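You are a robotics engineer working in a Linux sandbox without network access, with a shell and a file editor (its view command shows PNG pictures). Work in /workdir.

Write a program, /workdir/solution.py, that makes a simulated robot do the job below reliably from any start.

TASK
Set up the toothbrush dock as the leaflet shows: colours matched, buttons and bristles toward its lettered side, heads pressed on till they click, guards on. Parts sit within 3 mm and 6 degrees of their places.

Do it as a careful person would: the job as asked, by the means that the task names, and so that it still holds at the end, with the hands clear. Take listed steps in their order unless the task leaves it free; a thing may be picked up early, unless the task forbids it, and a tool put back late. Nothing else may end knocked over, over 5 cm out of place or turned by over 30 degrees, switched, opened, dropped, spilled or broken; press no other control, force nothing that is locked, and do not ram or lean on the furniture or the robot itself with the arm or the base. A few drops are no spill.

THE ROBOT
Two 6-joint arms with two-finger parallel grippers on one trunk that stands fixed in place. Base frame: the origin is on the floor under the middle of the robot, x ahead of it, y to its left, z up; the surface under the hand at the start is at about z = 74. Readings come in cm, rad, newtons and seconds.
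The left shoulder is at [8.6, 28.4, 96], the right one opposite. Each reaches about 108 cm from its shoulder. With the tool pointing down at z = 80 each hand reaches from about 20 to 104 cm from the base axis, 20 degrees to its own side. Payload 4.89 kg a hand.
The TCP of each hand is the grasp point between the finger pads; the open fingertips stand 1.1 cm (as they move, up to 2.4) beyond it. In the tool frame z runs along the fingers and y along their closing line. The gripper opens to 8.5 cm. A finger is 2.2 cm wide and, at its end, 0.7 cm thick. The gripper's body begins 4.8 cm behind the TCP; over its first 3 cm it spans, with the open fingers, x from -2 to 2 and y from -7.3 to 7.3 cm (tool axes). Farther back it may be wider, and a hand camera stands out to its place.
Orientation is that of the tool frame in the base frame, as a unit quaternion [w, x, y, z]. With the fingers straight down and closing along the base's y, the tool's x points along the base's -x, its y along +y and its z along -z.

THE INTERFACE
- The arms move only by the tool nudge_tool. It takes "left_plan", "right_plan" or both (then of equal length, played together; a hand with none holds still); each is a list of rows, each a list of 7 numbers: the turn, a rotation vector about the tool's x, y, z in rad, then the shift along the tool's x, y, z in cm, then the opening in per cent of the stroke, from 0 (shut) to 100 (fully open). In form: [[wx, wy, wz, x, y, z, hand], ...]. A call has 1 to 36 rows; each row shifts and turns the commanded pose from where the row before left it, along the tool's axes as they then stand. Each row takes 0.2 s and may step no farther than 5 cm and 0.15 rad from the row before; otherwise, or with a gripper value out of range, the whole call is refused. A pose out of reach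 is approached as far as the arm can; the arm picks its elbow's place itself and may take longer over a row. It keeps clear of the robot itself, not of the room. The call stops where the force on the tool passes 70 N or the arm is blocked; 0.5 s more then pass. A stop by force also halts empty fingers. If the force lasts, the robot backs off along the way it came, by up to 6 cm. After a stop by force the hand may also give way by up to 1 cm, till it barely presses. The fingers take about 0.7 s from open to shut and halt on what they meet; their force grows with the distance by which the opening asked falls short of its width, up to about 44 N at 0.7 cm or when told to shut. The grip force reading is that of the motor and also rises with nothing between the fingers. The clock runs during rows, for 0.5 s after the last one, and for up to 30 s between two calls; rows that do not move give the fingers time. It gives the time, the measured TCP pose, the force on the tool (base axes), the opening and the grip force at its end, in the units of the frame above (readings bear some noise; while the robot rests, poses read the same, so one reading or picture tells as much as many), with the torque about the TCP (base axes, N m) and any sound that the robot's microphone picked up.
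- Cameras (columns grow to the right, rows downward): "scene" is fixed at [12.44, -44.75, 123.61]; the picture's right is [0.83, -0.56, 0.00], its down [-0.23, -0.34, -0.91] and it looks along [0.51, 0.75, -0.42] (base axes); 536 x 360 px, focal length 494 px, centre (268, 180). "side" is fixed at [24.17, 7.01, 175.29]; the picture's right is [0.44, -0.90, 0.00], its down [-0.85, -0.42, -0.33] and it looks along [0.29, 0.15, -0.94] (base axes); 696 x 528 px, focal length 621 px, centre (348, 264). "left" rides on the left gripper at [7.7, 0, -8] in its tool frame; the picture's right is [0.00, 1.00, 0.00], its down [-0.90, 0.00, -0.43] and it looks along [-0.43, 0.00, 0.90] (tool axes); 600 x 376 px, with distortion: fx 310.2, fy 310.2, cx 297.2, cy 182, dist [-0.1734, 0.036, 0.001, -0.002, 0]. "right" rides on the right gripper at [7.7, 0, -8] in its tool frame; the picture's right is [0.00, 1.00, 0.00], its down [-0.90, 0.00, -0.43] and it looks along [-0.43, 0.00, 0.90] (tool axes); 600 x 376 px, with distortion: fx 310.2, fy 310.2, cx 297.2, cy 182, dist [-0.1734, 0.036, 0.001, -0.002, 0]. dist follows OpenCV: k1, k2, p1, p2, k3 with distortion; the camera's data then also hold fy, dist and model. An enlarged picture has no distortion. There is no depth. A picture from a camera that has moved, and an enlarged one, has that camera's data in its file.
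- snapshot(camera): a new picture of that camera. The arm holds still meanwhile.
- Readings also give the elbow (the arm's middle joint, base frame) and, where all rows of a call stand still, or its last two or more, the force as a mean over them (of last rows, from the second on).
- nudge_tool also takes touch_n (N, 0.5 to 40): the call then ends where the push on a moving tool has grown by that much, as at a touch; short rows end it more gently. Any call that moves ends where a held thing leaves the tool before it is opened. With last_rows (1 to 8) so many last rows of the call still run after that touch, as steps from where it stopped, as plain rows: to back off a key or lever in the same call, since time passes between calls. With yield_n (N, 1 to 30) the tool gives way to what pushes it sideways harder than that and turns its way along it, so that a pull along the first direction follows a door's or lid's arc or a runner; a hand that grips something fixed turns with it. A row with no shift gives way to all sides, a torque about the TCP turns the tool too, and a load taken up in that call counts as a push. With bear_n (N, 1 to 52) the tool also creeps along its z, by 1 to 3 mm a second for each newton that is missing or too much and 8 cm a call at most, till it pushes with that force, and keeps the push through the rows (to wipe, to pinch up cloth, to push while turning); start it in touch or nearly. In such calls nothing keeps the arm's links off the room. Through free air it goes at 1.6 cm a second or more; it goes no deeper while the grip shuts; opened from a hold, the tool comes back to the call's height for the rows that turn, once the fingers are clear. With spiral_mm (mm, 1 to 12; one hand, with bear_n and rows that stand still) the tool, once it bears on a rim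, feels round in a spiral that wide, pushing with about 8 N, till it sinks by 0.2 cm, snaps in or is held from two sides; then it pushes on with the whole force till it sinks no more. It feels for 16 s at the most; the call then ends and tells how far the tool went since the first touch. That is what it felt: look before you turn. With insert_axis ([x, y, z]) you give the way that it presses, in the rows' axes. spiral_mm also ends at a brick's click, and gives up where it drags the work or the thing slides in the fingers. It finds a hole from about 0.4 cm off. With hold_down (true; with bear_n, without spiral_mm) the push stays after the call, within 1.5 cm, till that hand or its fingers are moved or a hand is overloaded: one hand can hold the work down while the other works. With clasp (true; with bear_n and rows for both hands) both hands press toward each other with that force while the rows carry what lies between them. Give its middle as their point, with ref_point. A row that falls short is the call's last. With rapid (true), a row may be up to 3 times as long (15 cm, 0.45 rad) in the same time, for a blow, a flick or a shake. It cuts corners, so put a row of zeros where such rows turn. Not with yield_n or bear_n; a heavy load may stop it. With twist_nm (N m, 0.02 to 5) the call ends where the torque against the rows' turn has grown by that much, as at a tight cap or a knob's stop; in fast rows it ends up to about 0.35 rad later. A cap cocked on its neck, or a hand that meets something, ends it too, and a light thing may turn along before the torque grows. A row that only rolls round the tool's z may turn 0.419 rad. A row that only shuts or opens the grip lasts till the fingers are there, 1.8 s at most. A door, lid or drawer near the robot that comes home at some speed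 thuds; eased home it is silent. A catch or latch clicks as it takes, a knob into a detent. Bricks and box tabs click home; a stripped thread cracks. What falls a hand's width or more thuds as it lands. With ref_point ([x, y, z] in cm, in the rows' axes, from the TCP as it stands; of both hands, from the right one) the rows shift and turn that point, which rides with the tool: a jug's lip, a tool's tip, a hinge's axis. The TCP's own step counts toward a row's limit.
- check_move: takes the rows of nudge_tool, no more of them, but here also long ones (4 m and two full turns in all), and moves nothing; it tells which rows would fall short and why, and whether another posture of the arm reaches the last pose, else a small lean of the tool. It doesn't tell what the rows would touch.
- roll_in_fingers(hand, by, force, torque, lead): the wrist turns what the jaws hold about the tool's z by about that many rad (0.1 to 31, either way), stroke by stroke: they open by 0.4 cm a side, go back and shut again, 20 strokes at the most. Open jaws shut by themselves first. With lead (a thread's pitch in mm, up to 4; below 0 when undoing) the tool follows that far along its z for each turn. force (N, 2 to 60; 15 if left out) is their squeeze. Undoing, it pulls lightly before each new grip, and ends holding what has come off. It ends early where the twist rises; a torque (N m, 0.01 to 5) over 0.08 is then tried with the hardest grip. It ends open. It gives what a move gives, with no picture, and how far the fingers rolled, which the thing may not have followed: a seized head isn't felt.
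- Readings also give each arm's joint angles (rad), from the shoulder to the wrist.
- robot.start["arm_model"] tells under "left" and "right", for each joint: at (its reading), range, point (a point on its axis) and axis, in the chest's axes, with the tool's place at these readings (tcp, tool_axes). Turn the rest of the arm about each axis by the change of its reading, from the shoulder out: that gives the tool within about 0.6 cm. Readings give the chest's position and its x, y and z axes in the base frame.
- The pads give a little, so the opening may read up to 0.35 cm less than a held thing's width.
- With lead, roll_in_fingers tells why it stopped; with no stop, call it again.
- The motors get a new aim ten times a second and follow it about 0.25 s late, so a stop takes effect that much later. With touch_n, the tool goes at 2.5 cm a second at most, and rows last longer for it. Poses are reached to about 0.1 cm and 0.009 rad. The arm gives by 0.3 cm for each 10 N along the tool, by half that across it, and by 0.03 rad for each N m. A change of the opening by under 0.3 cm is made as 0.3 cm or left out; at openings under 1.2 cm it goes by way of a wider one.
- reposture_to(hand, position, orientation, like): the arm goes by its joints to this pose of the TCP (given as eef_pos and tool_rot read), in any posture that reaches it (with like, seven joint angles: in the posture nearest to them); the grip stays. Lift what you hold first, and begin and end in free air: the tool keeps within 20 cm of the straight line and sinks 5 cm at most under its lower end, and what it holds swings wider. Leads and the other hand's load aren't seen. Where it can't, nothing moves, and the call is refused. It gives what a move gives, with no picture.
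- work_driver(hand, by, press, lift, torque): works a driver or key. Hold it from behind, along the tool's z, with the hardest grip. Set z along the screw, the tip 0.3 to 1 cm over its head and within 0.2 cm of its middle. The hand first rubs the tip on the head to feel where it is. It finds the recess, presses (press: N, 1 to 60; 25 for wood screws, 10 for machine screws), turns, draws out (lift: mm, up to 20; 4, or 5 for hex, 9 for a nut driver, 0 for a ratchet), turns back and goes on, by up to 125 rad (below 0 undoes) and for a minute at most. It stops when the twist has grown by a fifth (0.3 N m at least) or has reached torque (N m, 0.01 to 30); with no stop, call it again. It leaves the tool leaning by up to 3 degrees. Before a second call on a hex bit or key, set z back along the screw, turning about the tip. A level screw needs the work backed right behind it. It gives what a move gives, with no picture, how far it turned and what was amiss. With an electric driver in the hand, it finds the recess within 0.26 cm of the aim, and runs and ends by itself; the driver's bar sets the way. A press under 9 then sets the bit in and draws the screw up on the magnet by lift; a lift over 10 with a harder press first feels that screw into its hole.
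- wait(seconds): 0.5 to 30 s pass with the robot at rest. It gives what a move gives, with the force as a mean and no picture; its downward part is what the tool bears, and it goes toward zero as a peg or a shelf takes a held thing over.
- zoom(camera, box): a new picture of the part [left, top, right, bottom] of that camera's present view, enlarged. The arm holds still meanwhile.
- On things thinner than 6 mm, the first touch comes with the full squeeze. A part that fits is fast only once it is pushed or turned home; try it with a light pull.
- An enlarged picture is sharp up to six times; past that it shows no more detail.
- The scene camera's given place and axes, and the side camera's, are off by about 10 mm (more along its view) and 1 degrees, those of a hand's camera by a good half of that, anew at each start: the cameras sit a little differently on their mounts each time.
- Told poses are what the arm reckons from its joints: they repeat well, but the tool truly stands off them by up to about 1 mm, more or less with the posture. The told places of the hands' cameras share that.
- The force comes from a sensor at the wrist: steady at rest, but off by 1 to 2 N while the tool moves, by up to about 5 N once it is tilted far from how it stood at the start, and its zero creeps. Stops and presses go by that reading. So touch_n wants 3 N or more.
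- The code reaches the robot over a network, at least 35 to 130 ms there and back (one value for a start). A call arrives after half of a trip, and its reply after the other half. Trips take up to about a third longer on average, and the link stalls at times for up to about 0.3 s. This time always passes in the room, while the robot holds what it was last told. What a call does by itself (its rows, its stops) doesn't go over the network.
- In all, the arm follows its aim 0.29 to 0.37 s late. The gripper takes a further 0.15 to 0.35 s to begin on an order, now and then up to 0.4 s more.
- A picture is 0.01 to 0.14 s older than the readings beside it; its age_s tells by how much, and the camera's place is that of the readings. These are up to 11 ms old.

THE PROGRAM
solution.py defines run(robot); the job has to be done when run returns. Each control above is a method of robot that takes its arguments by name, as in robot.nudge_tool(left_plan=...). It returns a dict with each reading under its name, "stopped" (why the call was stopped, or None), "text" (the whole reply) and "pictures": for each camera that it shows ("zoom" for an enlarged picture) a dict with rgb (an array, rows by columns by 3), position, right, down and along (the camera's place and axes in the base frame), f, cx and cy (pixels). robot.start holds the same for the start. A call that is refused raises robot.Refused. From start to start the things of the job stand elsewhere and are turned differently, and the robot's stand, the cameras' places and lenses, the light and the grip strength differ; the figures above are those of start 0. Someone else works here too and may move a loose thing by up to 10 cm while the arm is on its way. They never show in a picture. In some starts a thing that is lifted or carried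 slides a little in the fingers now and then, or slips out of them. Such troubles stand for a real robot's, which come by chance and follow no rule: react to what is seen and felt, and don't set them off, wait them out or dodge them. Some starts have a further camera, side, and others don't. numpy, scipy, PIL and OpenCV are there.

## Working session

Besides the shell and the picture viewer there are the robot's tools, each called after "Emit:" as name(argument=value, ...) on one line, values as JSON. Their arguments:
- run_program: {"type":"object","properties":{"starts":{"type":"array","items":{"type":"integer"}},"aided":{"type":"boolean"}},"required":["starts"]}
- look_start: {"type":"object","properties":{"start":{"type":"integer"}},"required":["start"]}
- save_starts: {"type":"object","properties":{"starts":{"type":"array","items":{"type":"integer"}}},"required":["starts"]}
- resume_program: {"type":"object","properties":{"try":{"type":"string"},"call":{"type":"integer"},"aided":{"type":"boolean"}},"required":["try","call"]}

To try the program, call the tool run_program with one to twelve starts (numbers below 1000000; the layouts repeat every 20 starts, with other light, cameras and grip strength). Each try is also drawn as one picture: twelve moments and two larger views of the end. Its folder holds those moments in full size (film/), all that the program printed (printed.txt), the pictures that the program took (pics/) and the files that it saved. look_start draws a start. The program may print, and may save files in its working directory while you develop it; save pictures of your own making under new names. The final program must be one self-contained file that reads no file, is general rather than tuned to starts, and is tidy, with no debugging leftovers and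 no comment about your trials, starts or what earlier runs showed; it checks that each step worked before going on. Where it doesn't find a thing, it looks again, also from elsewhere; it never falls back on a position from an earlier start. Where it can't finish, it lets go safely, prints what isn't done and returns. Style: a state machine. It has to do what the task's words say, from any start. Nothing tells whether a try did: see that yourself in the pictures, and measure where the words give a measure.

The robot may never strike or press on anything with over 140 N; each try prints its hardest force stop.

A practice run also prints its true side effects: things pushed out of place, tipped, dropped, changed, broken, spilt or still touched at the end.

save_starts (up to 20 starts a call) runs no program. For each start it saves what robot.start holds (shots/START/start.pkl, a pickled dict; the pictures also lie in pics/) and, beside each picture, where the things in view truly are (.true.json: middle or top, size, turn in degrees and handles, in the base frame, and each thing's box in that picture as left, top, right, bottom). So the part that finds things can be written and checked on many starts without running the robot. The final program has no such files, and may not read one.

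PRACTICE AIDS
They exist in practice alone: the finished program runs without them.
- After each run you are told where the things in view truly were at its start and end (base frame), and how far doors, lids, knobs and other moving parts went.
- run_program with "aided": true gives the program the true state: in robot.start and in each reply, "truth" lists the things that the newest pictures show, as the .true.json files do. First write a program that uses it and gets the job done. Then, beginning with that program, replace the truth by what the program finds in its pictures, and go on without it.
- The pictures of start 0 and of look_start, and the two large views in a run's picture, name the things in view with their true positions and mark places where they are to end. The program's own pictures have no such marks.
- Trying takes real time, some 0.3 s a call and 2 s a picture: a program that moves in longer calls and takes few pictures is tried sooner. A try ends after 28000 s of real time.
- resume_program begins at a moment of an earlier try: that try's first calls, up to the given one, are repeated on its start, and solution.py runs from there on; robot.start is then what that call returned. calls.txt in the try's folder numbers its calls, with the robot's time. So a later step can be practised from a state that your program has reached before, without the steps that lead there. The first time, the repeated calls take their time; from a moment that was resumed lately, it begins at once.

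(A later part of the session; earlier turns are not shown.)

Emit:
run_program(starts=[81,82,83,89,94,96,97,99], aided=true)

```text
start 81: the program ran to its end; ended at 2495 s after 1059 calls; force stops 0; side effects: none; picture: runs/048_start81/film.png
truly, at the start (base frame, cm): toothbrush dock middle [54.1, 24.0, 75.8], turned -180.0 degrees; blue toothbrush handle middle [62.8, 39.7, 82.7], turned -90.0 degrees; blue marker ring middle [52.4, 44.4, 75.0], turned -69.0 degrees; bristle guard middle [54.6, -24.9, 75.7], turned 50.0 degrees; green toothbrush handle middle [62.8, 50.9, 82.7], turned -90.0 degrees; green marker ring middle [58.6, 39.8, 75.0], turned -85.0 degrees; bristle guard middle [53.0, -6.1, 75.7], turned -127.0 degrees; orange toothbrush handle middle [62.8, 34.1, 82.7], turned -90.0 degrees; orange marker ring middle [57.2, 60.9, 74.4], turned -65.0 degrees; bristle guard middle [50.1, -21.4, 75.7], turned 165.0 degrees; purple toothbrush handle middle [62.8, 45.3, 82.7], turned -90.0 degrees; purple marker ring middle [50.4, 38.3, 75.0], turned 175.0 degrees; bristle guard middle [51.1, -10.0, 75.7], turned 162.0 degrees; brush head middle [64.2, -7.2, 78.4], turned -96.0 degrees; brush head middle [63.6, -12.5, 78.4], turned -96.0 degrees; brush head middle [63.1, -17.9, 78.4], turned -96.0 degrees
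truly, at the end (base frame, cm): toothbrush dock middle [54.1, 24.0, 75.8], turned -180.0 degrees; blue toothbrush handle middle [63.0, 24.0, 83.3], turned -180.0 degrees; blue marker ring middle [63.1, 24.0, 89.1], turned -84.0 degrees; bristle guard middle [51.1, 24.4, 96.2], turned 0.0 degrees; green toothbrush handle middle [57.0, 24.0, 83.3], turned 179.0 degrees; green marker ring middle [57.1, 23.9, 89.1], turned -85.0 degrees; bristle guard middle [57.0, 24.4, 96.2], turned 180.0 degrees; orange toothbrush handle middle [51.1, 24.0, 83.3], turned 180.0 degrees; orange marker ring middle [51.1, 24.0, 89.1], turned -79.0 degrees; bristle guard middle [63.0, 24.5, 96.2], turned -180.0 degrees; purple toothbrush handle middle [45.0, 23.9, 83.3], turned 179.0 degrees; purple marker ring middle [45.0, 23.9, 89.1], turned -180.0 degrees; bristle guard middle [44.9, 24.4, 96.1], turned 0.0 degrees; brush head middle [57.0, 24.2, 93.3], turned -180.0 degrees; brush head middle [51.1, 24.2, 93.3], turned 180.0 degrees; brush head middle [45.0, 24.1, 93.3], turned 180.0 degrees

start 82: the program ran to its end; ended at 2703 s after 1086 calls; force stops 0; side effects: none; picture: runs/048_start82/film.png
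truly, at the start (base frame, cm): toothbrush dock middle [68.0, 19.6, 75.8], turned 138.0 degrees; blue toothbrush handle middle [72.8, 44.7, 82.7], turned -90.0 degrees; blue marker ring middle [68.5, 57.1, 75.0], turned -165.0 degrees; bristle guard middle [58.2, -9.1, 75.7], turned 95.0 degrees; green toothbrush handle middle [72.8, 55.9, 82.7], turned -90.0 degrees; green marker ring middle [67.4, 40.7, 75.0], turned -2.0 degrees; bristle guard middle [64.3, -18.5, 75.7], turned -120.0 degrees; orange toothbrush handle middle [72.8, 39.1, 82.7], turned -90.0 degrees; orange marker ring middle [55.4, 51.8, 74.4], turned 77.0 degrees; bristle guard middle [66.0, -4.7, 75.7], turned 23.0 degrees; purple toothbrush handle middle [72.8, 50.3, 82.7], turned -90.0 degrees; purple marker ring middle [69.0, 51.1, 75.0], turned -80.0 degrees; bristle guard middle [75.6, -4.5, 75.7], turned -74.0 degrees; brush head middle [72.3, -1.8, 78.4], turned -100.0 degrees; brush head middle [71.3, -7.1, 78.4], turned -100.0 degrees; brush head middle [70.4, -12.4, 78.4], turned -100.0 degrees
truly, at the end (base frame, cm): toothbrush dock middle [68.0, 19.6, 75.8], turned 138.0 degrees; blue toothbrush handle middle [74.8, 13.6, 83.3], turned 138.0 degrees; blue marker ring middle [74.8, 13.6, 89.1], turned 153.0 degrees; bristle guard middle [66.0, 21.9, 96.2], turned 139.0 degrees; green toothbrush handle middle [70.3, 17.6, 83.3], turned 136.0 degrees; green marker ring middle [70.4, 17.6, 89.1], turned 1.0 degrees; bristle guard middle [70.5, 17.8, 96.2], turned 138.0 degrees; orange toothbrush handle middle [65.8, 21.6, 83.3], turned 137.0 degrees; orange marker ring middle [65.8, 21.7, 89.1], turned 164.0 degrees; bristle guard middle [61.6, 25.9, 96.1], turned 138.0 degrees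; purple toothbrush handle middle [61.3, 25.6, 83.3], turned 139.0 degrees; purple marker ring middle [61.2, 25.6, 89.1], turned -62.0 degrees; bristle guard middle [75.0, 13.9, 96.2], turned -42.0 degrees; brush head middle [74.9, 13.8, 93.3], turned 138.0 degrees; brush head middle [61.4, 25.7, 93.3], turned 138.0 degrees; brush head middle [70.4, 17.7, 93.3], turned 138.0 degrees

start 83: the program ran to its end; ended at 2644 s after 1218 calls; force stops 0; side effects: brush guard on the floor; picture: runs/048_start83/film.png
truly, at the start (base frame, cm): toothbrush dock middle [62.3, 19.3, 75.8], turned 33.0 degrees; blue toothbrush handle middle [62.2, 44.7, 82.7], turned -87.0 degrees; blue marker ring middle [50.4, 50.1, 75.0], turned -9.0 degrees; bristle guard middle [56.9, -5.1, 75.7], turned 117.0 degrees; green toothbrush handle middle [61.5, 55.9, 82.7], turned -87.0 degrees; green marker ring middle [62.4, 33.9, 74.4], turned 134.0 degrees; bristle guard middle [50.8, 0.6, 75.7], turned 119.0 degrees; orange toothbrush handle middle [62.5, 39.2, 82.7], turned -87.0 degrees; orange marker ring middle [54.9, 52.3, 75.0], turned -46.0 degrees; bristle guard middle [53.1, -11.3, 75.7], turned -84.0 degrees; purple toothbrush handle middle [61.9, 50.3, 82.7], turned -87.0 degrees; purple marker ring middle [50.6, 41.4, 75.0], turned -163.0 degrees; bristle guard middle [53.0, -6.1, 75.7], turned 142.0 degrees; brush head middle [62.1, -1.4, 78.4], turned -90.0 degrees; brush head middle [62.1, -6.8, 78.4], turned -90.0 degrees; brush head middle [62.1, -12.2, 78.4], turned -90.0 degrees
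truly, at the end (base frame, cm): toothbrush dock middle [62.3, 19.3, 75.8], turned 33.0 degrees; blue toothbrush handle middle [54.7, 14.4, 83.3], turned 32.0 degrees; blue marker ring middle [54.7, 14.4, 89.1], turned 4.0 degrees; bristle guard middle [44.6, 24.0, 0.9], turned -60.0 degrees; green toothbrush handle middle [59.8, 17.7, 83.3], turned 32.0 degrees; green marker ring middle [59.9, 17.6, 89.1], turned -164.0 degrees; bristle guard middle [59.9, 17.3, 96.2], turned 32.0 degrees; orange toothbrush handle middle [64.9, 20.9, 83.3], turned 32.0 degrees; orange marker ring middle [64.9, 20.9, 89.1], turned -96.0 degrees; bristle guard middle [70.2, 23.8, 96.2], turned 32.0 degrees; purple toothbrush handle middle [69.9, 24.1, 83.3], turned 31.0 degrees; purple marker ring middle [69.9, 24.1, 89.1], turned -176.0 degrees; bristle guard middle [54.9, 14.1, 96.1], turned 33.0 degrees; brush head middle [70.0, 24.0, 93.3], turned 32.0 degrees; brush head middle [59.9, 17.5, 93.3], turned 33.0 degrees; brush head middle [65.0, 20.7, 93.3], turned 33.0 degrees

start 89: the program ran to its end; ended at 2101 s after 904 calls; force stops 0; side effects: none; picture: runs/048_start89/film.png
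truly, at the start (base frame, cm): toothbrush dock middle [67.3, 19.0, 75.8], turned 151.0 degrees; blue toothbrush handle middle [72.8, 44.7, 82.7], turned -90.0 degrees; blue marker ring middle [76.3, 51.2, 75.0], turned 2.0 degrees; bristle guard middle [67.8, -3.7, 75.7], turned -167.0 degrees; green toothbrush handle middle [72.8, 55.9, 82.7], turned -90.0 degrees; green marker ring middle [64.8, 43.1, 75.0], turned -28.0 degrees; bristle guard middle [60.3, -2.5, 75.7], turned 12.0 degrees; orange toothbrush handle middle [72.8, 39.1, 82.7], turned -90.0 degrees; orange marker ring middle [59.5, 55.8, 75.0], turned 28.0 degrees; bristle guard middle [67.0, -11.3, 75.7], turned -153.0 degrees; purple toothbrush handle middle [72.8, 50.3, 82.7], turned -90.0 degrees; purple marker ring middle [68.4, 38.3, 75.0], turned 18.0 degrees; bristle guard middle [60.7, -19.5, 75.7], turned -161.0 degrees; brush head middle [72.1, -1.4, 78.4], turned -90.0 degrees; brush head middle [72.1, -6.8, 78.4], turned -90.0 degrees; brush head middle [72.1, -12.2, 78.4], turned -90.0 degrees
truly, at the end (base frame, cm): toothbrush dock middle [67.3, 19.0, 75.8], turned 151.0 degrees; blue toothbrush handle middle [75.2, 14.6, 83.3], turned 148.0 degrees; blue marker ring middle [75.3, 14.6, 89.1], turned -27.0 degrees; bristle guard middle [70.1, 17.9, 96.1], turned 150.0 degrees; green toothbrush handle middle [69.9, 17.5, 83.3], turned 149.0 degrees; green marker ring middle [70.0, 17.5, 89.1], turned 135.0 degrees; bristle guard middle [64.9, 20.9, 96.2], turned -30.0 degrees; orange toothbrush handle middle [64.7, 20.5, 83.3], turned 151.0 degrees; orange marker ring middle [64.8, 20.5, 89.1], turned 13.0 degrees; bristle guard middle [75.4, 15.0, 96.2], turned 150.0 degrees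; purple toothbrush handle middle [59.5, 23.5, 83.3], turned 150.0 degrees; purple marker ring middle [59.5, 23.4, 89.1], turned 18.0 degrees; bristle guard middle [59.7, 23.9, 96.2], turned 150.0 degrees; brush head middle [75.3, 14.8, 93.3], turned 150.0 degrees; brush head middle [59.6, 23.7, 93.3], turned 151.0 degrees; brush head middle [64.9, 20.7, 93.3], turned 151.0 degrees

start 94: the program ran to its end; ended at 2512 s after 1055 calls; force stops 0; side effects: none; picture: runs/048_start94/film.png
truly, at the start (base frame, cm): toothbrush dock middle [55.6, 18.7, 75.8], turned -166.0 degrees; blue toothbrush handle middle [57.8, 39.7, 82.7], turned -90.0 degrees; blue marker ring middle [52.3, 32.4, 75.0], turned 17.0 degrees; bristle guard middle [52.1, -19.2, 75.7], turned 84.0 degrees; green toothbrush handle middle [57.8, 50.9, 82.7], turned -90.0 degrees; green marker ring middle [45.8, 44.9, 75.0], turned 122.0 degrees; bristle guard middle [45.1, -17.5, 75.7], turned -113.0 degrees; orange toothbrush handle middle [57.8, 34.1, 82.7], turned -90.0 degrees; orange marker ring middle [48.4, 57.8, 74.4], turned -28.0 degrees; bristle guard middle [52.1, -25.0, 75.7], turned -49.0 degrees; purple toothbrush handle middle [57.8, 45.3, 82.7], turned -90.0 degrees; purple marker ring middle [52.2, 42.5, 75.0], turned -93.0 degrees; bristle guard middle [48.0, -7.9, 75.7], turned 38.0 degrees; brush head middle [57.1, -6.4, 78.4], turned -90.0 degrees; brush head middle [57.1, -11.8, 78.4], turned -90.0 degrees; brush head middle [57.1, -17.2, 78.4], turned -90.0 degrees
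truly, at the end (base frame, cm): toothbrush dock middle [55.6, 18.7, 75.8], turned -166.0 degrees; blue toothbrush handle middle [64.4, 20.8, 83.3], turned -168.0 degrees; blue marker ring middle [64.3, 20.8, 89.1], turned 155.0 degrees; bristle guard middle [64.2, 21.2, 96.2], turned -166.0 degrees; green toothbrush handle middle [58.5, 19.5, 83.3], turned -162.0 degrees; green marker ring middle [58.5, 19.5, 89.1], turned 96.0 degrees; bristle guard middle [52.6, 18.5, 96.2], turned 14.0 degrees; orange toothbrush handle middle [52.7, 18.0, 83.3], turned -166.0 degrees; orange marker ring middle [52.7, 18.0, 89.1], turned -119.0 degrees; bristle guard middle [58.4, 19.9, 96.1], turned 15.0 degrees; purple toothbrush handle middle [46.8, 16.6, 83.3], turned -168.0 degrees; purple marker ring middle [46.8, 16.6, 89.1], turned -128.0 degrees; bristle guard middle [46.6, 17.1, 96.1], turned 14.0 degrees; brush head middle [64.3, 21.0, 93.3], turned -166.0 degrees; brush head middle [46.7, 16.9, 93.3], turned -166.0 degrees; brush head middle [58.5, 19.7, 93.3], turned -166.0 degrees

start 96: the program ran to its end; ended at 2640 s after 894 calls; force stops 0; side effects: brush handle purple on the floor; picture: runs/048_start96/film.png
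truly, at the start (base frame, cm): toothbrush dock middle [65.5, 18.8, 75.8], turned 127.0 degrees; blue toothbrush handle middle [67.8, 44.7, 82.7], turned -90.0 degrees; blue marker ring middle [61.1, 33.9, 74.4], turned -161.0 degrees; bristle guard middle [63.8, -2.3, 75.7], turned 133.0 degrees; green toothbrush handle middle [67.8, 55.9, 82.7], turned -90.0 degrees; green marker ring middle [54.8, 48.9, 75.0], turned -146.0 degrees; bristle guard middle [58.3, -1.3, 75.7], turned -168.0 degrees; orange toothbrush handle middle [67.8, 39.1, 82.7], turned -90.0 degrees; orange marker ring middle [47.6, 55.5, 74.4], turned -12.0 degrees; bristle guard middle [64.6, -18.5, 75.7], turned -21.0 degrees; purple toothbrush handle middle [67.8, 50.3, 82.7], turned -90.0 degrees; purple marker ring middle [63.5, 40.2, 75.0], turned -160.0 degrees; bristle guard middle [63.8, -12.2, 75.7], turned -84.0 degrees; brush head middle [67.7, -1.1, 78.4], turned -86.0 degrees; brush head middle [68.1, -6.5, 78.4], turned -86.0 degrees; brush head middle [68.5, -11.8, 78.4], turned -86.0 degrees
truly, at the end (base frame, cm): toothbrush dock middle [65.5, 18.8, 75.8], turned 127.0 degrees; blue toothbrush handle middle [71.0, 11.6, 83.3], turned 127.0 degrees; blue marker ring middle [61.1, 33.9, 74.4], turned -161.0 degrees; bristle guard middle [63.8, -2.3, 75.7], turned 133.0 degrees; green toothbrush handle middle [67.4, 16.4, 83.3], turned 126.0 degrees; green marker ring middle [54.8, 48.9, 75.0], turned -146.0 degrees; bristle guard middle [58.3, -1.3, 75.7], turned -168.0 degrees; orange toothbrush handle middle [63.7, 21.2, 83.3], turned 126.0 degrees; orange marker ring middle [47.6, 55.5, 74.4], turned -12.0 degrees; bristle guard middle [64.6, -18.5, 75.7], turned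 -21.0 degrees; purple toothbrush handle middle [46.0, 121.5, 1.4], turned 39.0 degrees; purple marker ring middle [63.5, 40.2, 75.0], turned -160.0 degrees; bristle guard middle [63.8, -12.2, 75.7], turned -84.0 degrees; brush head middle [67.7, -1.1, 78.4], turned -86.0 degrees; brush head middle [68.1, -6.5, 78.4], turned -86.0 degrees; brush head middle [68.5, -11.8, 78.4], turned -86.0 degrees

start 97: the program crashed; ended at 1056 s after 416 calls; force stops 0; side effects: brush ring purple is still touched; picture: runs/048_start97/film.png
truly, at the start (base frame, cm): toothbrush dock middle [57.6, 20.1, 75.8], turned 23.0 degrees; blue toothbrush handle middle [67.7, 44.6, 82.7], turned -90.0 degrees; blue marker ring middle [56.3, 40.7, 75.0], turned 76.0 degrees; bristle guard middle [53.8, 5.6, 75.0], turned -141.0 degrees; green toothbrush handle middle [67.7, 55.8, 82.7], turned -90.0 degrees; green marker ring middle [62.7, 33.8, 74.4], turned 37.0 degrees; bristle guard middle [65.1, -18.2, 75.7], turned -27.0 degrees; orange toothbrush handle middle [67.7, 39.0, 82.7], turned -90.0 degrees; orange marker ring middle [60.7, 58.4, 75.0], turned 137.0 degrees; bristle guard middle [57.0, -15.5, 75.7], turned 125.0 degrees; purple toothbrush handle middle [67.7, 50.2, 82.7], turned -90.0 degrees; purple marker ring middle [59.9, 45.6, 75.0], turned -78.0 degrees; bristle guard middle [60.5, -3.0, 75.7], turned -16.0 degrees; brush head middle [70.0, -2.7, 78.4], turned -96.0 degrees; brush head middle [69.5, -8.0, 78.4], turned -96.0 degrees; brush head middle [69.0, -13.4, 78.4], turned -96.0 degrees
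truly, at the end (base frame, cm): toothbrush dock middle [57.6, 20.1, 75.8], turned 23.0 degrees; blue toothbrush handle middle [49.4, 16.5, 83.3], turned 23.0 degrees; blue marker ring middle [49.4, 16.5, 89.1], turned 40.0 degrees; bristle guard middle [53.8, 5.6, 75.0], turned -141.0 degrees; green toothbrush handle middle [54.8, 18.9, 83.3], turned 25.0 degrees; green marker ring middle [62.7, 33.8, 74.4], turned 37.0 degrees; bristle guard middle [65.1, -18.2, 75.7], turned -27.0 degrees; orange toothbrush handle middle [60.3, 21.2, 83.3], turned 22.0 degrees; orange marker ring middle [60.7, 58.4, 75.0], turned 137.0 degrees; bristle guard middle [57.0, -15.5, 75.7], turned 125.0 degrees; purple toothbrush handle middle [65.9, 23.6, 83.3], turned 24.0 degrees; purple marker ring middle [65.9, 23.6, 94.1], turned -99.0 degrees; bristle guard middle [60.5, -3.0, 75.7], turned -16.0 degrees; brush head middle [70.0, -2.7, 78.4], turned -96.0 degrees; brush head middle [69.5, -8.0, 78.4], turned -96.0 degrees; brush head middle [69.0, -13.4, 78.4], turned -96.0 degrees
Traceback (most recent call last):
  File "solution.py", line 2012, in run
    job.run()
    ~~~~~~~^^
  File "solution.py", line 1492, in run
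    state = state()
  File "solution.py", line 1990, in g
    r = f(self)
  File "solution.py", line 1816, in carry
    self.go(shift(z=HOVER) @ self.goal.part.pose @ inv(held.pose), touch_n=8)
    ~~~~~~~^^^^^^^^^^^^^^^^^^^^^^^^^^^^^^^^^^^^^^^^^^^^^^^^^^^^^^^^^^^^^^^^^^
  File "solution.py", line 1520, in go
    self.arm.move(*goals, step=3 if self.held else 4, **options)
    ~~~~~~~~~~~~~^^^^^^^^^^^^^^^^^^^^^^^^^^^^^^^^^^^^^^^^^^^^^^^
  File "solution.py", line 423, in move
    stopped = self.play(poses[1:-1], **options)
  File "solution.py", line 2027, in hooked
    play((list(poses[n:n + 4]) + [poses[-1]] * 4)[:4]); arm.grip(0)
                                  ~~~~~^^^^
IndexError: list index out of range

start 99: the program ran to its end; ended at 2422 s after 1030 calls; force stops 0; side effects: none; picture: runs/048_start99/film.png
truly, at the start (base frame, cm): toothbrush dock middle [66.3, 20.4, 75.8], turned 7.0 degrees; blue toothbrush handle middle [67.8, 49.7, 82.7], turned -90.0 degrees; blue marker ring middle [61.5, 48.5, 75.0], turned 9.0 degrees; bristle guard middle [59.2, -7.0, 75.7], turned 3.0 degrees; green toothbrush handle middle [67.8, 60.9, 82.7], turned -90.0 degrees; green marker ring middle [67.6, 38.7, 74.4], turned 47.0 degrees; bristle guard middle [57.8, -1.9, 75.7], turned -87.0 degrees; orange toothbrush handle middle [67.8, 44.1, 82.7], turned -90.0 degrees; orange marker ring middle [54.3, 67.8, 74.4], turned 42.0 degrees; bristle guard middle [70.6, 3.3, 75.7], turned -99.0 degrees; purple toothbrush handle middle [67.8, 55.3, 82.7], turned -90.0 degrees; purple marker ring middle [54.9, 46.1, 75.0], turned 150.0 degrees; bristle guard middle [62.5, 0.9, 75.7], turned -138.0 degrees; brush head middle [66.9, 3.9,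 78.4], turned -87.0 degrees; brush head middle [67.1, -1.5, 78.4], turned -87.0 degrees; brush head middle [67.4, -6.9, 78.4], turned -87.0 degrees
truly, at the end (base frame, cm): toothbrush dock middle [66.3, 20.4, 75.8], turned 7.0 degrees; blue toothbrush handle middle [57.4, 19.2, 83.3], turned 4.0 degrees; blue marker ring middle [57.5, 19.2, 89.1], turned 2.0 degrees; bristle guard middle [75.3, 21.1, 96.2], turned 7.0 degrees; green toothbrush handle middle [63.4, 20.0, 83.3], turned 8.0 degrees; green marker ring middle [63.4, 19.9, 89.1], turned 123.0 degrees; bristle guard middle [57.5, 18.8, 96.2], turned -173.0 degrees; orange toothbrush handle middle [69.3, 20.8, 83.3], turned 7.0 degrees; orange marker ring middle [69.4, 20.8, 89.1], turned -41.0 degrees; bristle guard middle [69.4, 20.3, 96.2], turned 7.0 degrees; purple toothbrush handle middle [75.3, 21.5, 83.3], turned 8.0 degrees; purple marker ring middle [75.3, 21.5, 89.1], turned 142.0 degrees; bristle guard middle [63.4, 19.6, 96.2], turned -172.0 degrees; brush head middle [57.4, 19.0, 93.3], turned 8.0 degrees; brush head middle [63.4, 19.7, 93.3], turned 7.0 degrees; brush head middle [75.3, 21.3, 93.3], turned 8.0 degrees
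```

```bash
cd /workdir && cp final_v6.py solution.py && md5sum solution.py; for r in runs/048_*; do echo "== $r"; grep -E "INJECTED|^[a-z_]+: |Not done|search_dock$|reconsider$" $r/log.txt | grep -v injected\) | sed 's/^\[[^]]*\] //' | cut -c1-110 | uniq -c | head -16; done
```

```text
9e09895337b82b52c8bc773281e01dd0  solution.py
== runs/048_start81
      1    INJECTED drop of orange handle at [ 62.93  34.1  104.34]
      1    INJECTED drop of purple ring at [53.11 38.41 87.97]
      1 pick: stopped in row 3 (left hand): the held thing left the tool; the commanded pose is now the measured one
      1 carry: stopped in row 10 (left hand): the held thing left the tool; the commanded pose is now the measured one
      1 reconsider
      1    INJECTED drop of head at [ 55.99 -19.87 100.58]
      1 carry: stopped in row 8 (left hand): the held thing left the tool; the commanded pose is now the measured one
      1    INJECTED drop of guard at [ 51.39  21.53 101.84]
== runs/048_start82
      1 carry: stopped in row 7 (left hand): the held thing left the tool; the commanded pose is now the measured one
      1    INJECTED drop of orange handle at [ 67.27  25.07 104.49]
      1 choose: no handle can be grasped
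      1    INJECTED drop of orange ring at [65.78 29.88 95.83]
      1    INJECTED drop of head at [ 70.91   0.86 103.97]
      1 reconsider
      1 carry: stopped in row 21 (left hand): the held thing left the tool; the commanded pose is now the measured one
      1    INJECTED drop of guard at [ 75.    11.78 101.88]
== runs/048_start83
      1    INJECTED drop of blue handle at [ 62.22  44.84 104.5 ]
      1    INJECTED drop of blue ring at [55.8  47.08 96.01]
      1    INJECTED drop of head at [ 60.    -8.91 104.13]
      1    INJECTED drop of guard at [56.87 -5.14 83.37]
      1 carry: stopped in row 14 (left hand): the held thing left the tool; the commanded pose is now the measured one
      1 search_dock
      1 take_stock: no guard is found
      1 search_dock
      1 take_stock: no guard is found
      1 search_dock
      1 take_stock: no guard is found
      1 search_dock
      1 take_stock: no guard is found
      1 search_dock
      1 take_stock: no guard is found
      1 search_dock
== runs/048_start89
      1    INJECTED drop of green handle at [ 71.57  39.56 104.38]
      1 reconsider
      1    INJECTED drop of green ring at [67.07 31.81 95.69]
      1    INJECTED drop of head at [ 73.66   4.54 103.97]
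      1    INJECTED drop of guard at [67.83 -3.7  96.57]
== runs/048_start94
      1    INJECTED drop of blue handle at [ 59.2   35.64 104.47]
      1 approach: the orange handle is not where it was
      1    INJECTED drop of blue ring at [56.73 28.37 95.85]
      1    INJECTED drop of head at [ 54.41   8.5  103.89]
      1    INJECTED drop of guard at [ 51.38  -7.63 101.76]
      1 carry: row 1 steps farther than a row can; nothing moved
      1 carry: stopped in row 27 (left hand): the held thing left the tool; the commanded pose is now the measured one
== runs/048_start96
      1 carry: stopped in row 13 (left hand): the held thing left the tool; the commanded pose is now the measured one
      1 reconsider
      1    INJECTED drop of purple handle at [62.91 55.54 97.99]
      1 search_dock
      1 take_stock: no handle is found
      1 search_dock
      1 take_stock: no handle is found
      1 search_dock
      1 take_stock: no handle is found
      1 search_dock
      1 take_stock: no handle is found
      1 search_dock
      1 take_stock: no handle is found
      1 search_dock
      1 take_stock: no handle is found
      1 search_dock
== runs/048_start97
      1    INJECTED drop of green handle at [ 62.2   40.47 104.36]
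      1 reconsider
      1    INJECTED drop of purple ring at [65.95 23.69 94.04]
== runs/048_start99
      1    INJECTED drop of blue handle at [ 66.67  46.5  104.37]
      1 reconsider
      1 carry: stopped in row 19 (left hand): the held thing left the tool; the commanded pose is now the measured one
      1 reconsider
      1    INJECTED drop of green ring at [67.56 38.76 82.17]
      1    INJECTED drop of head at [ 67.16  -1.46 104.  ]
      1    INJECTED drop of guard at [ 70.35   6.   101.97]
```

```bash
cd /workdir && grep -n -B8 -A6 "steps farther" runs/048_start94/log.txt | cut -c1-170; echo ----; grep -n -B14 -A3 "no handle can be" runs/048_start82/log.txt | cut -c1-170; echo ----; grep -n -B12 -A2 "INJECTED drop of purple handle" runs/048_start96/log.txt | cut -c1-170
```

```text
426-[757 t1770 cpu193] approach
427-   #138 approach guard [48.03 -7.81 74.4 ] y128.8 t0.0 d[-0.07 -0.   -0.  ] e0.90 ev65 | T[-0.03 -0.09  0.13] y-52 t0
428-[762 t1782 cpu193] pick
429-   gap 1.76 held [-0.03  0.   -3.38] y-0.0 t0.2
430-[768 t1792 cpu193] carry
431-   heard thud [51.35, -7.6, 103.96] [2.0, -0.7, 1.3]
432-   stop stopped in row 11 (left hand): the held thing left the tool; the commanded  [51.35, -7.6, 103.96] [2.0, -0.7, 1.3]
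433-   INJECTED drop of guard at [ 51.38  -7.63 101.76]
434:carry: row 1 steps farther than a row can; nothing moved
435-[770 t1794 cpu193] recover
436-[774 t1799 cpu193] survey
437-[791 t1823 cpu193] find_dock
438-   #139 dock_at dock [55.68 18.94 77.43] y104.1 t0.0 d[-0.05 -0.    0.  ] e0.93 ev559 | T[-0.08 -0.24  0.17] y-256 t0
439-[795 t1834 cpu196] check
440-   #140 recognise guard [48.57 18.09 97.93] y-76.1 t90.0 d[0.6  0.72 1.92] e0.23 ev-39 BAD | T[  6.24 -27.34 -22.33] y-5 t90
----
127-       in tool [ -0.05  -0.03 -11.63] y-44.8 t0.1
128-   #38 measure_seat dock [68.05 19.66 77.62] y48.2 t0.0 d[-0.02  0.02 -0.  ] e0.96 ev301 | T[-0.05 -0.06 -0.02] y48 t0
129-   #39 held orange handle [65.85 21.74 79.43] y48.4 t0.4 d[ 0.02  0.02 -0.01] e0.64 ev65 | T[-0.03 -0.12  0.04] y47 t0
130-       in tool [ -0.04  -0.02 -11.63] y-44.8 t0.1
131-   #40 measure_seat dock [68.06 19.64 77.62] y48.3 t0.0 d[-0. -0. -0.] e0.96 ev290 | T[-0.06 -0.04 -0.02] y48 t0
132-   #41 held orange handle [65.76 21.68 79.46] y48.4 t0.3 d[ 0.03  0.01 -0.01] e0.64 ev62 | T[-0.09 -0.1   0.01] y47 t0
133-       in tool [ -0.05  -0.03 -11.63] y-44.8 t0.1
134-   #42 measure_seat dock [68.06 19.65 77.62] y48.3 t0.0 d[ 0.    0.01 -0.  ] e0.95 ev292 | T[-0.06 -0.05 -0.02] y48 t0
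135-   seated tool 86.84511780638425
136-   stop stopped in row 24 (left hand): the force on the tool changed by as much as  [65.76, 21.61, 86.82] [0.2, 0.6, 1.6]
137-[294 t801 cpu134] release
138-   #43 recognise orange handle [65.8  21.65 75.19] y46.0 t0.0 d[-0.01  0.   -0.03] e0.73 ev208 | T[-0.11 -0.07 -0.02] y47 t0
139-[302 t821 cpu136] take_stock
140-[302 t821 cpu136] choose
141:choose: no handle can be grasped
142-[302 t821 cpu142] recover
143-[302 t821 cpu142] survey
144-[319 t854 cpu142] find_dock
----
130-   purple handle cost 40.6 gap 4.2 tool [63.19 46.31 77.75] y-163.9 t40.0 rel [ 4.44 -0.    6.11]
131-[237 t600 cpu70] reconsider
132-   #47 recognise green ring [54.79 48.87 74.5 ] y-0.0 t0.8 d[0.05 0.37 0.3 ] e0.83 ev137 | T[0.   0.03 0.11] y-236 t0
133-   #48 recognise purple ring [63.49 40.17 74.49] y-0.0 t0.4 d[-0.25  0.18  0.29] e0.89 ev139 | T[0.   0.02 0.11] y-250 t0
134-   purple handle cost 40.6 gap 4.2 tool [63.19 46.31 77.75] y-163.9 t40.0 rel [ 4.44 -0.    6.11]
135-[245 t621 cpu71] choose
136-   purple handle cost 40.3 gap 4.2 tool [59.94 45.37 77.25] y-163.9 t45.0 rel [1.85 0.   3.73]
137-[245 t621 cpu74] approach
138-   #49 approach purple handle [56.11 44.25 75.92] y-79.6 t83.1 d[-0.04 -0.02  0.  ] e0.77 ev68 | T[0.21 0.61 0.3 ] y-155 t83
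139-[250 t634 cpu75] pick
140-   gap 2.68 held [ 1.79 -0.   -3.76] y56.5 t38.1
141-[256 t643 cpu75] carry
142:   INJECTED drop of purple handle at [62.91 55.54 97.99]
143-   heard thud, thud, thud [60.66, 56.54, 97.97] [0.5, 0.1, -0.9]
144-carry: the held thing left the tool (injected)
```

```bash
cd /workdir && md5sum solution.py runs/046_start124/solution.py runs/047_start133/solution.py; python3 -m py_compile solution.py && grep -nE "open\(|pickle|truth|DBG|HOOK" solution.py; cat runs/04[67]_*/printed.txt | cut -d: -f1,2 | sed 's/row [0-9]*/row N/' | sort | uniq -c
```

```text
9e09895337b82b52c8bc773281e01dd0  solution.py
9e09895337b82b52c8bc773281e01dd0  runs/046_start124/solution.py
9e09895337b82b52c8bc773281e01dd0  runs/047_start133/solution.py
      1 Not done: the guard at the purple socket is not in its place.
      1 approach: the orange ring is not where it was
      8 carry: stopped in row N (left hand)
      1 pick: the fingers did not close on the blue ring
     17 take_stock: no guard is found
      1 take_stock: no head is found
```

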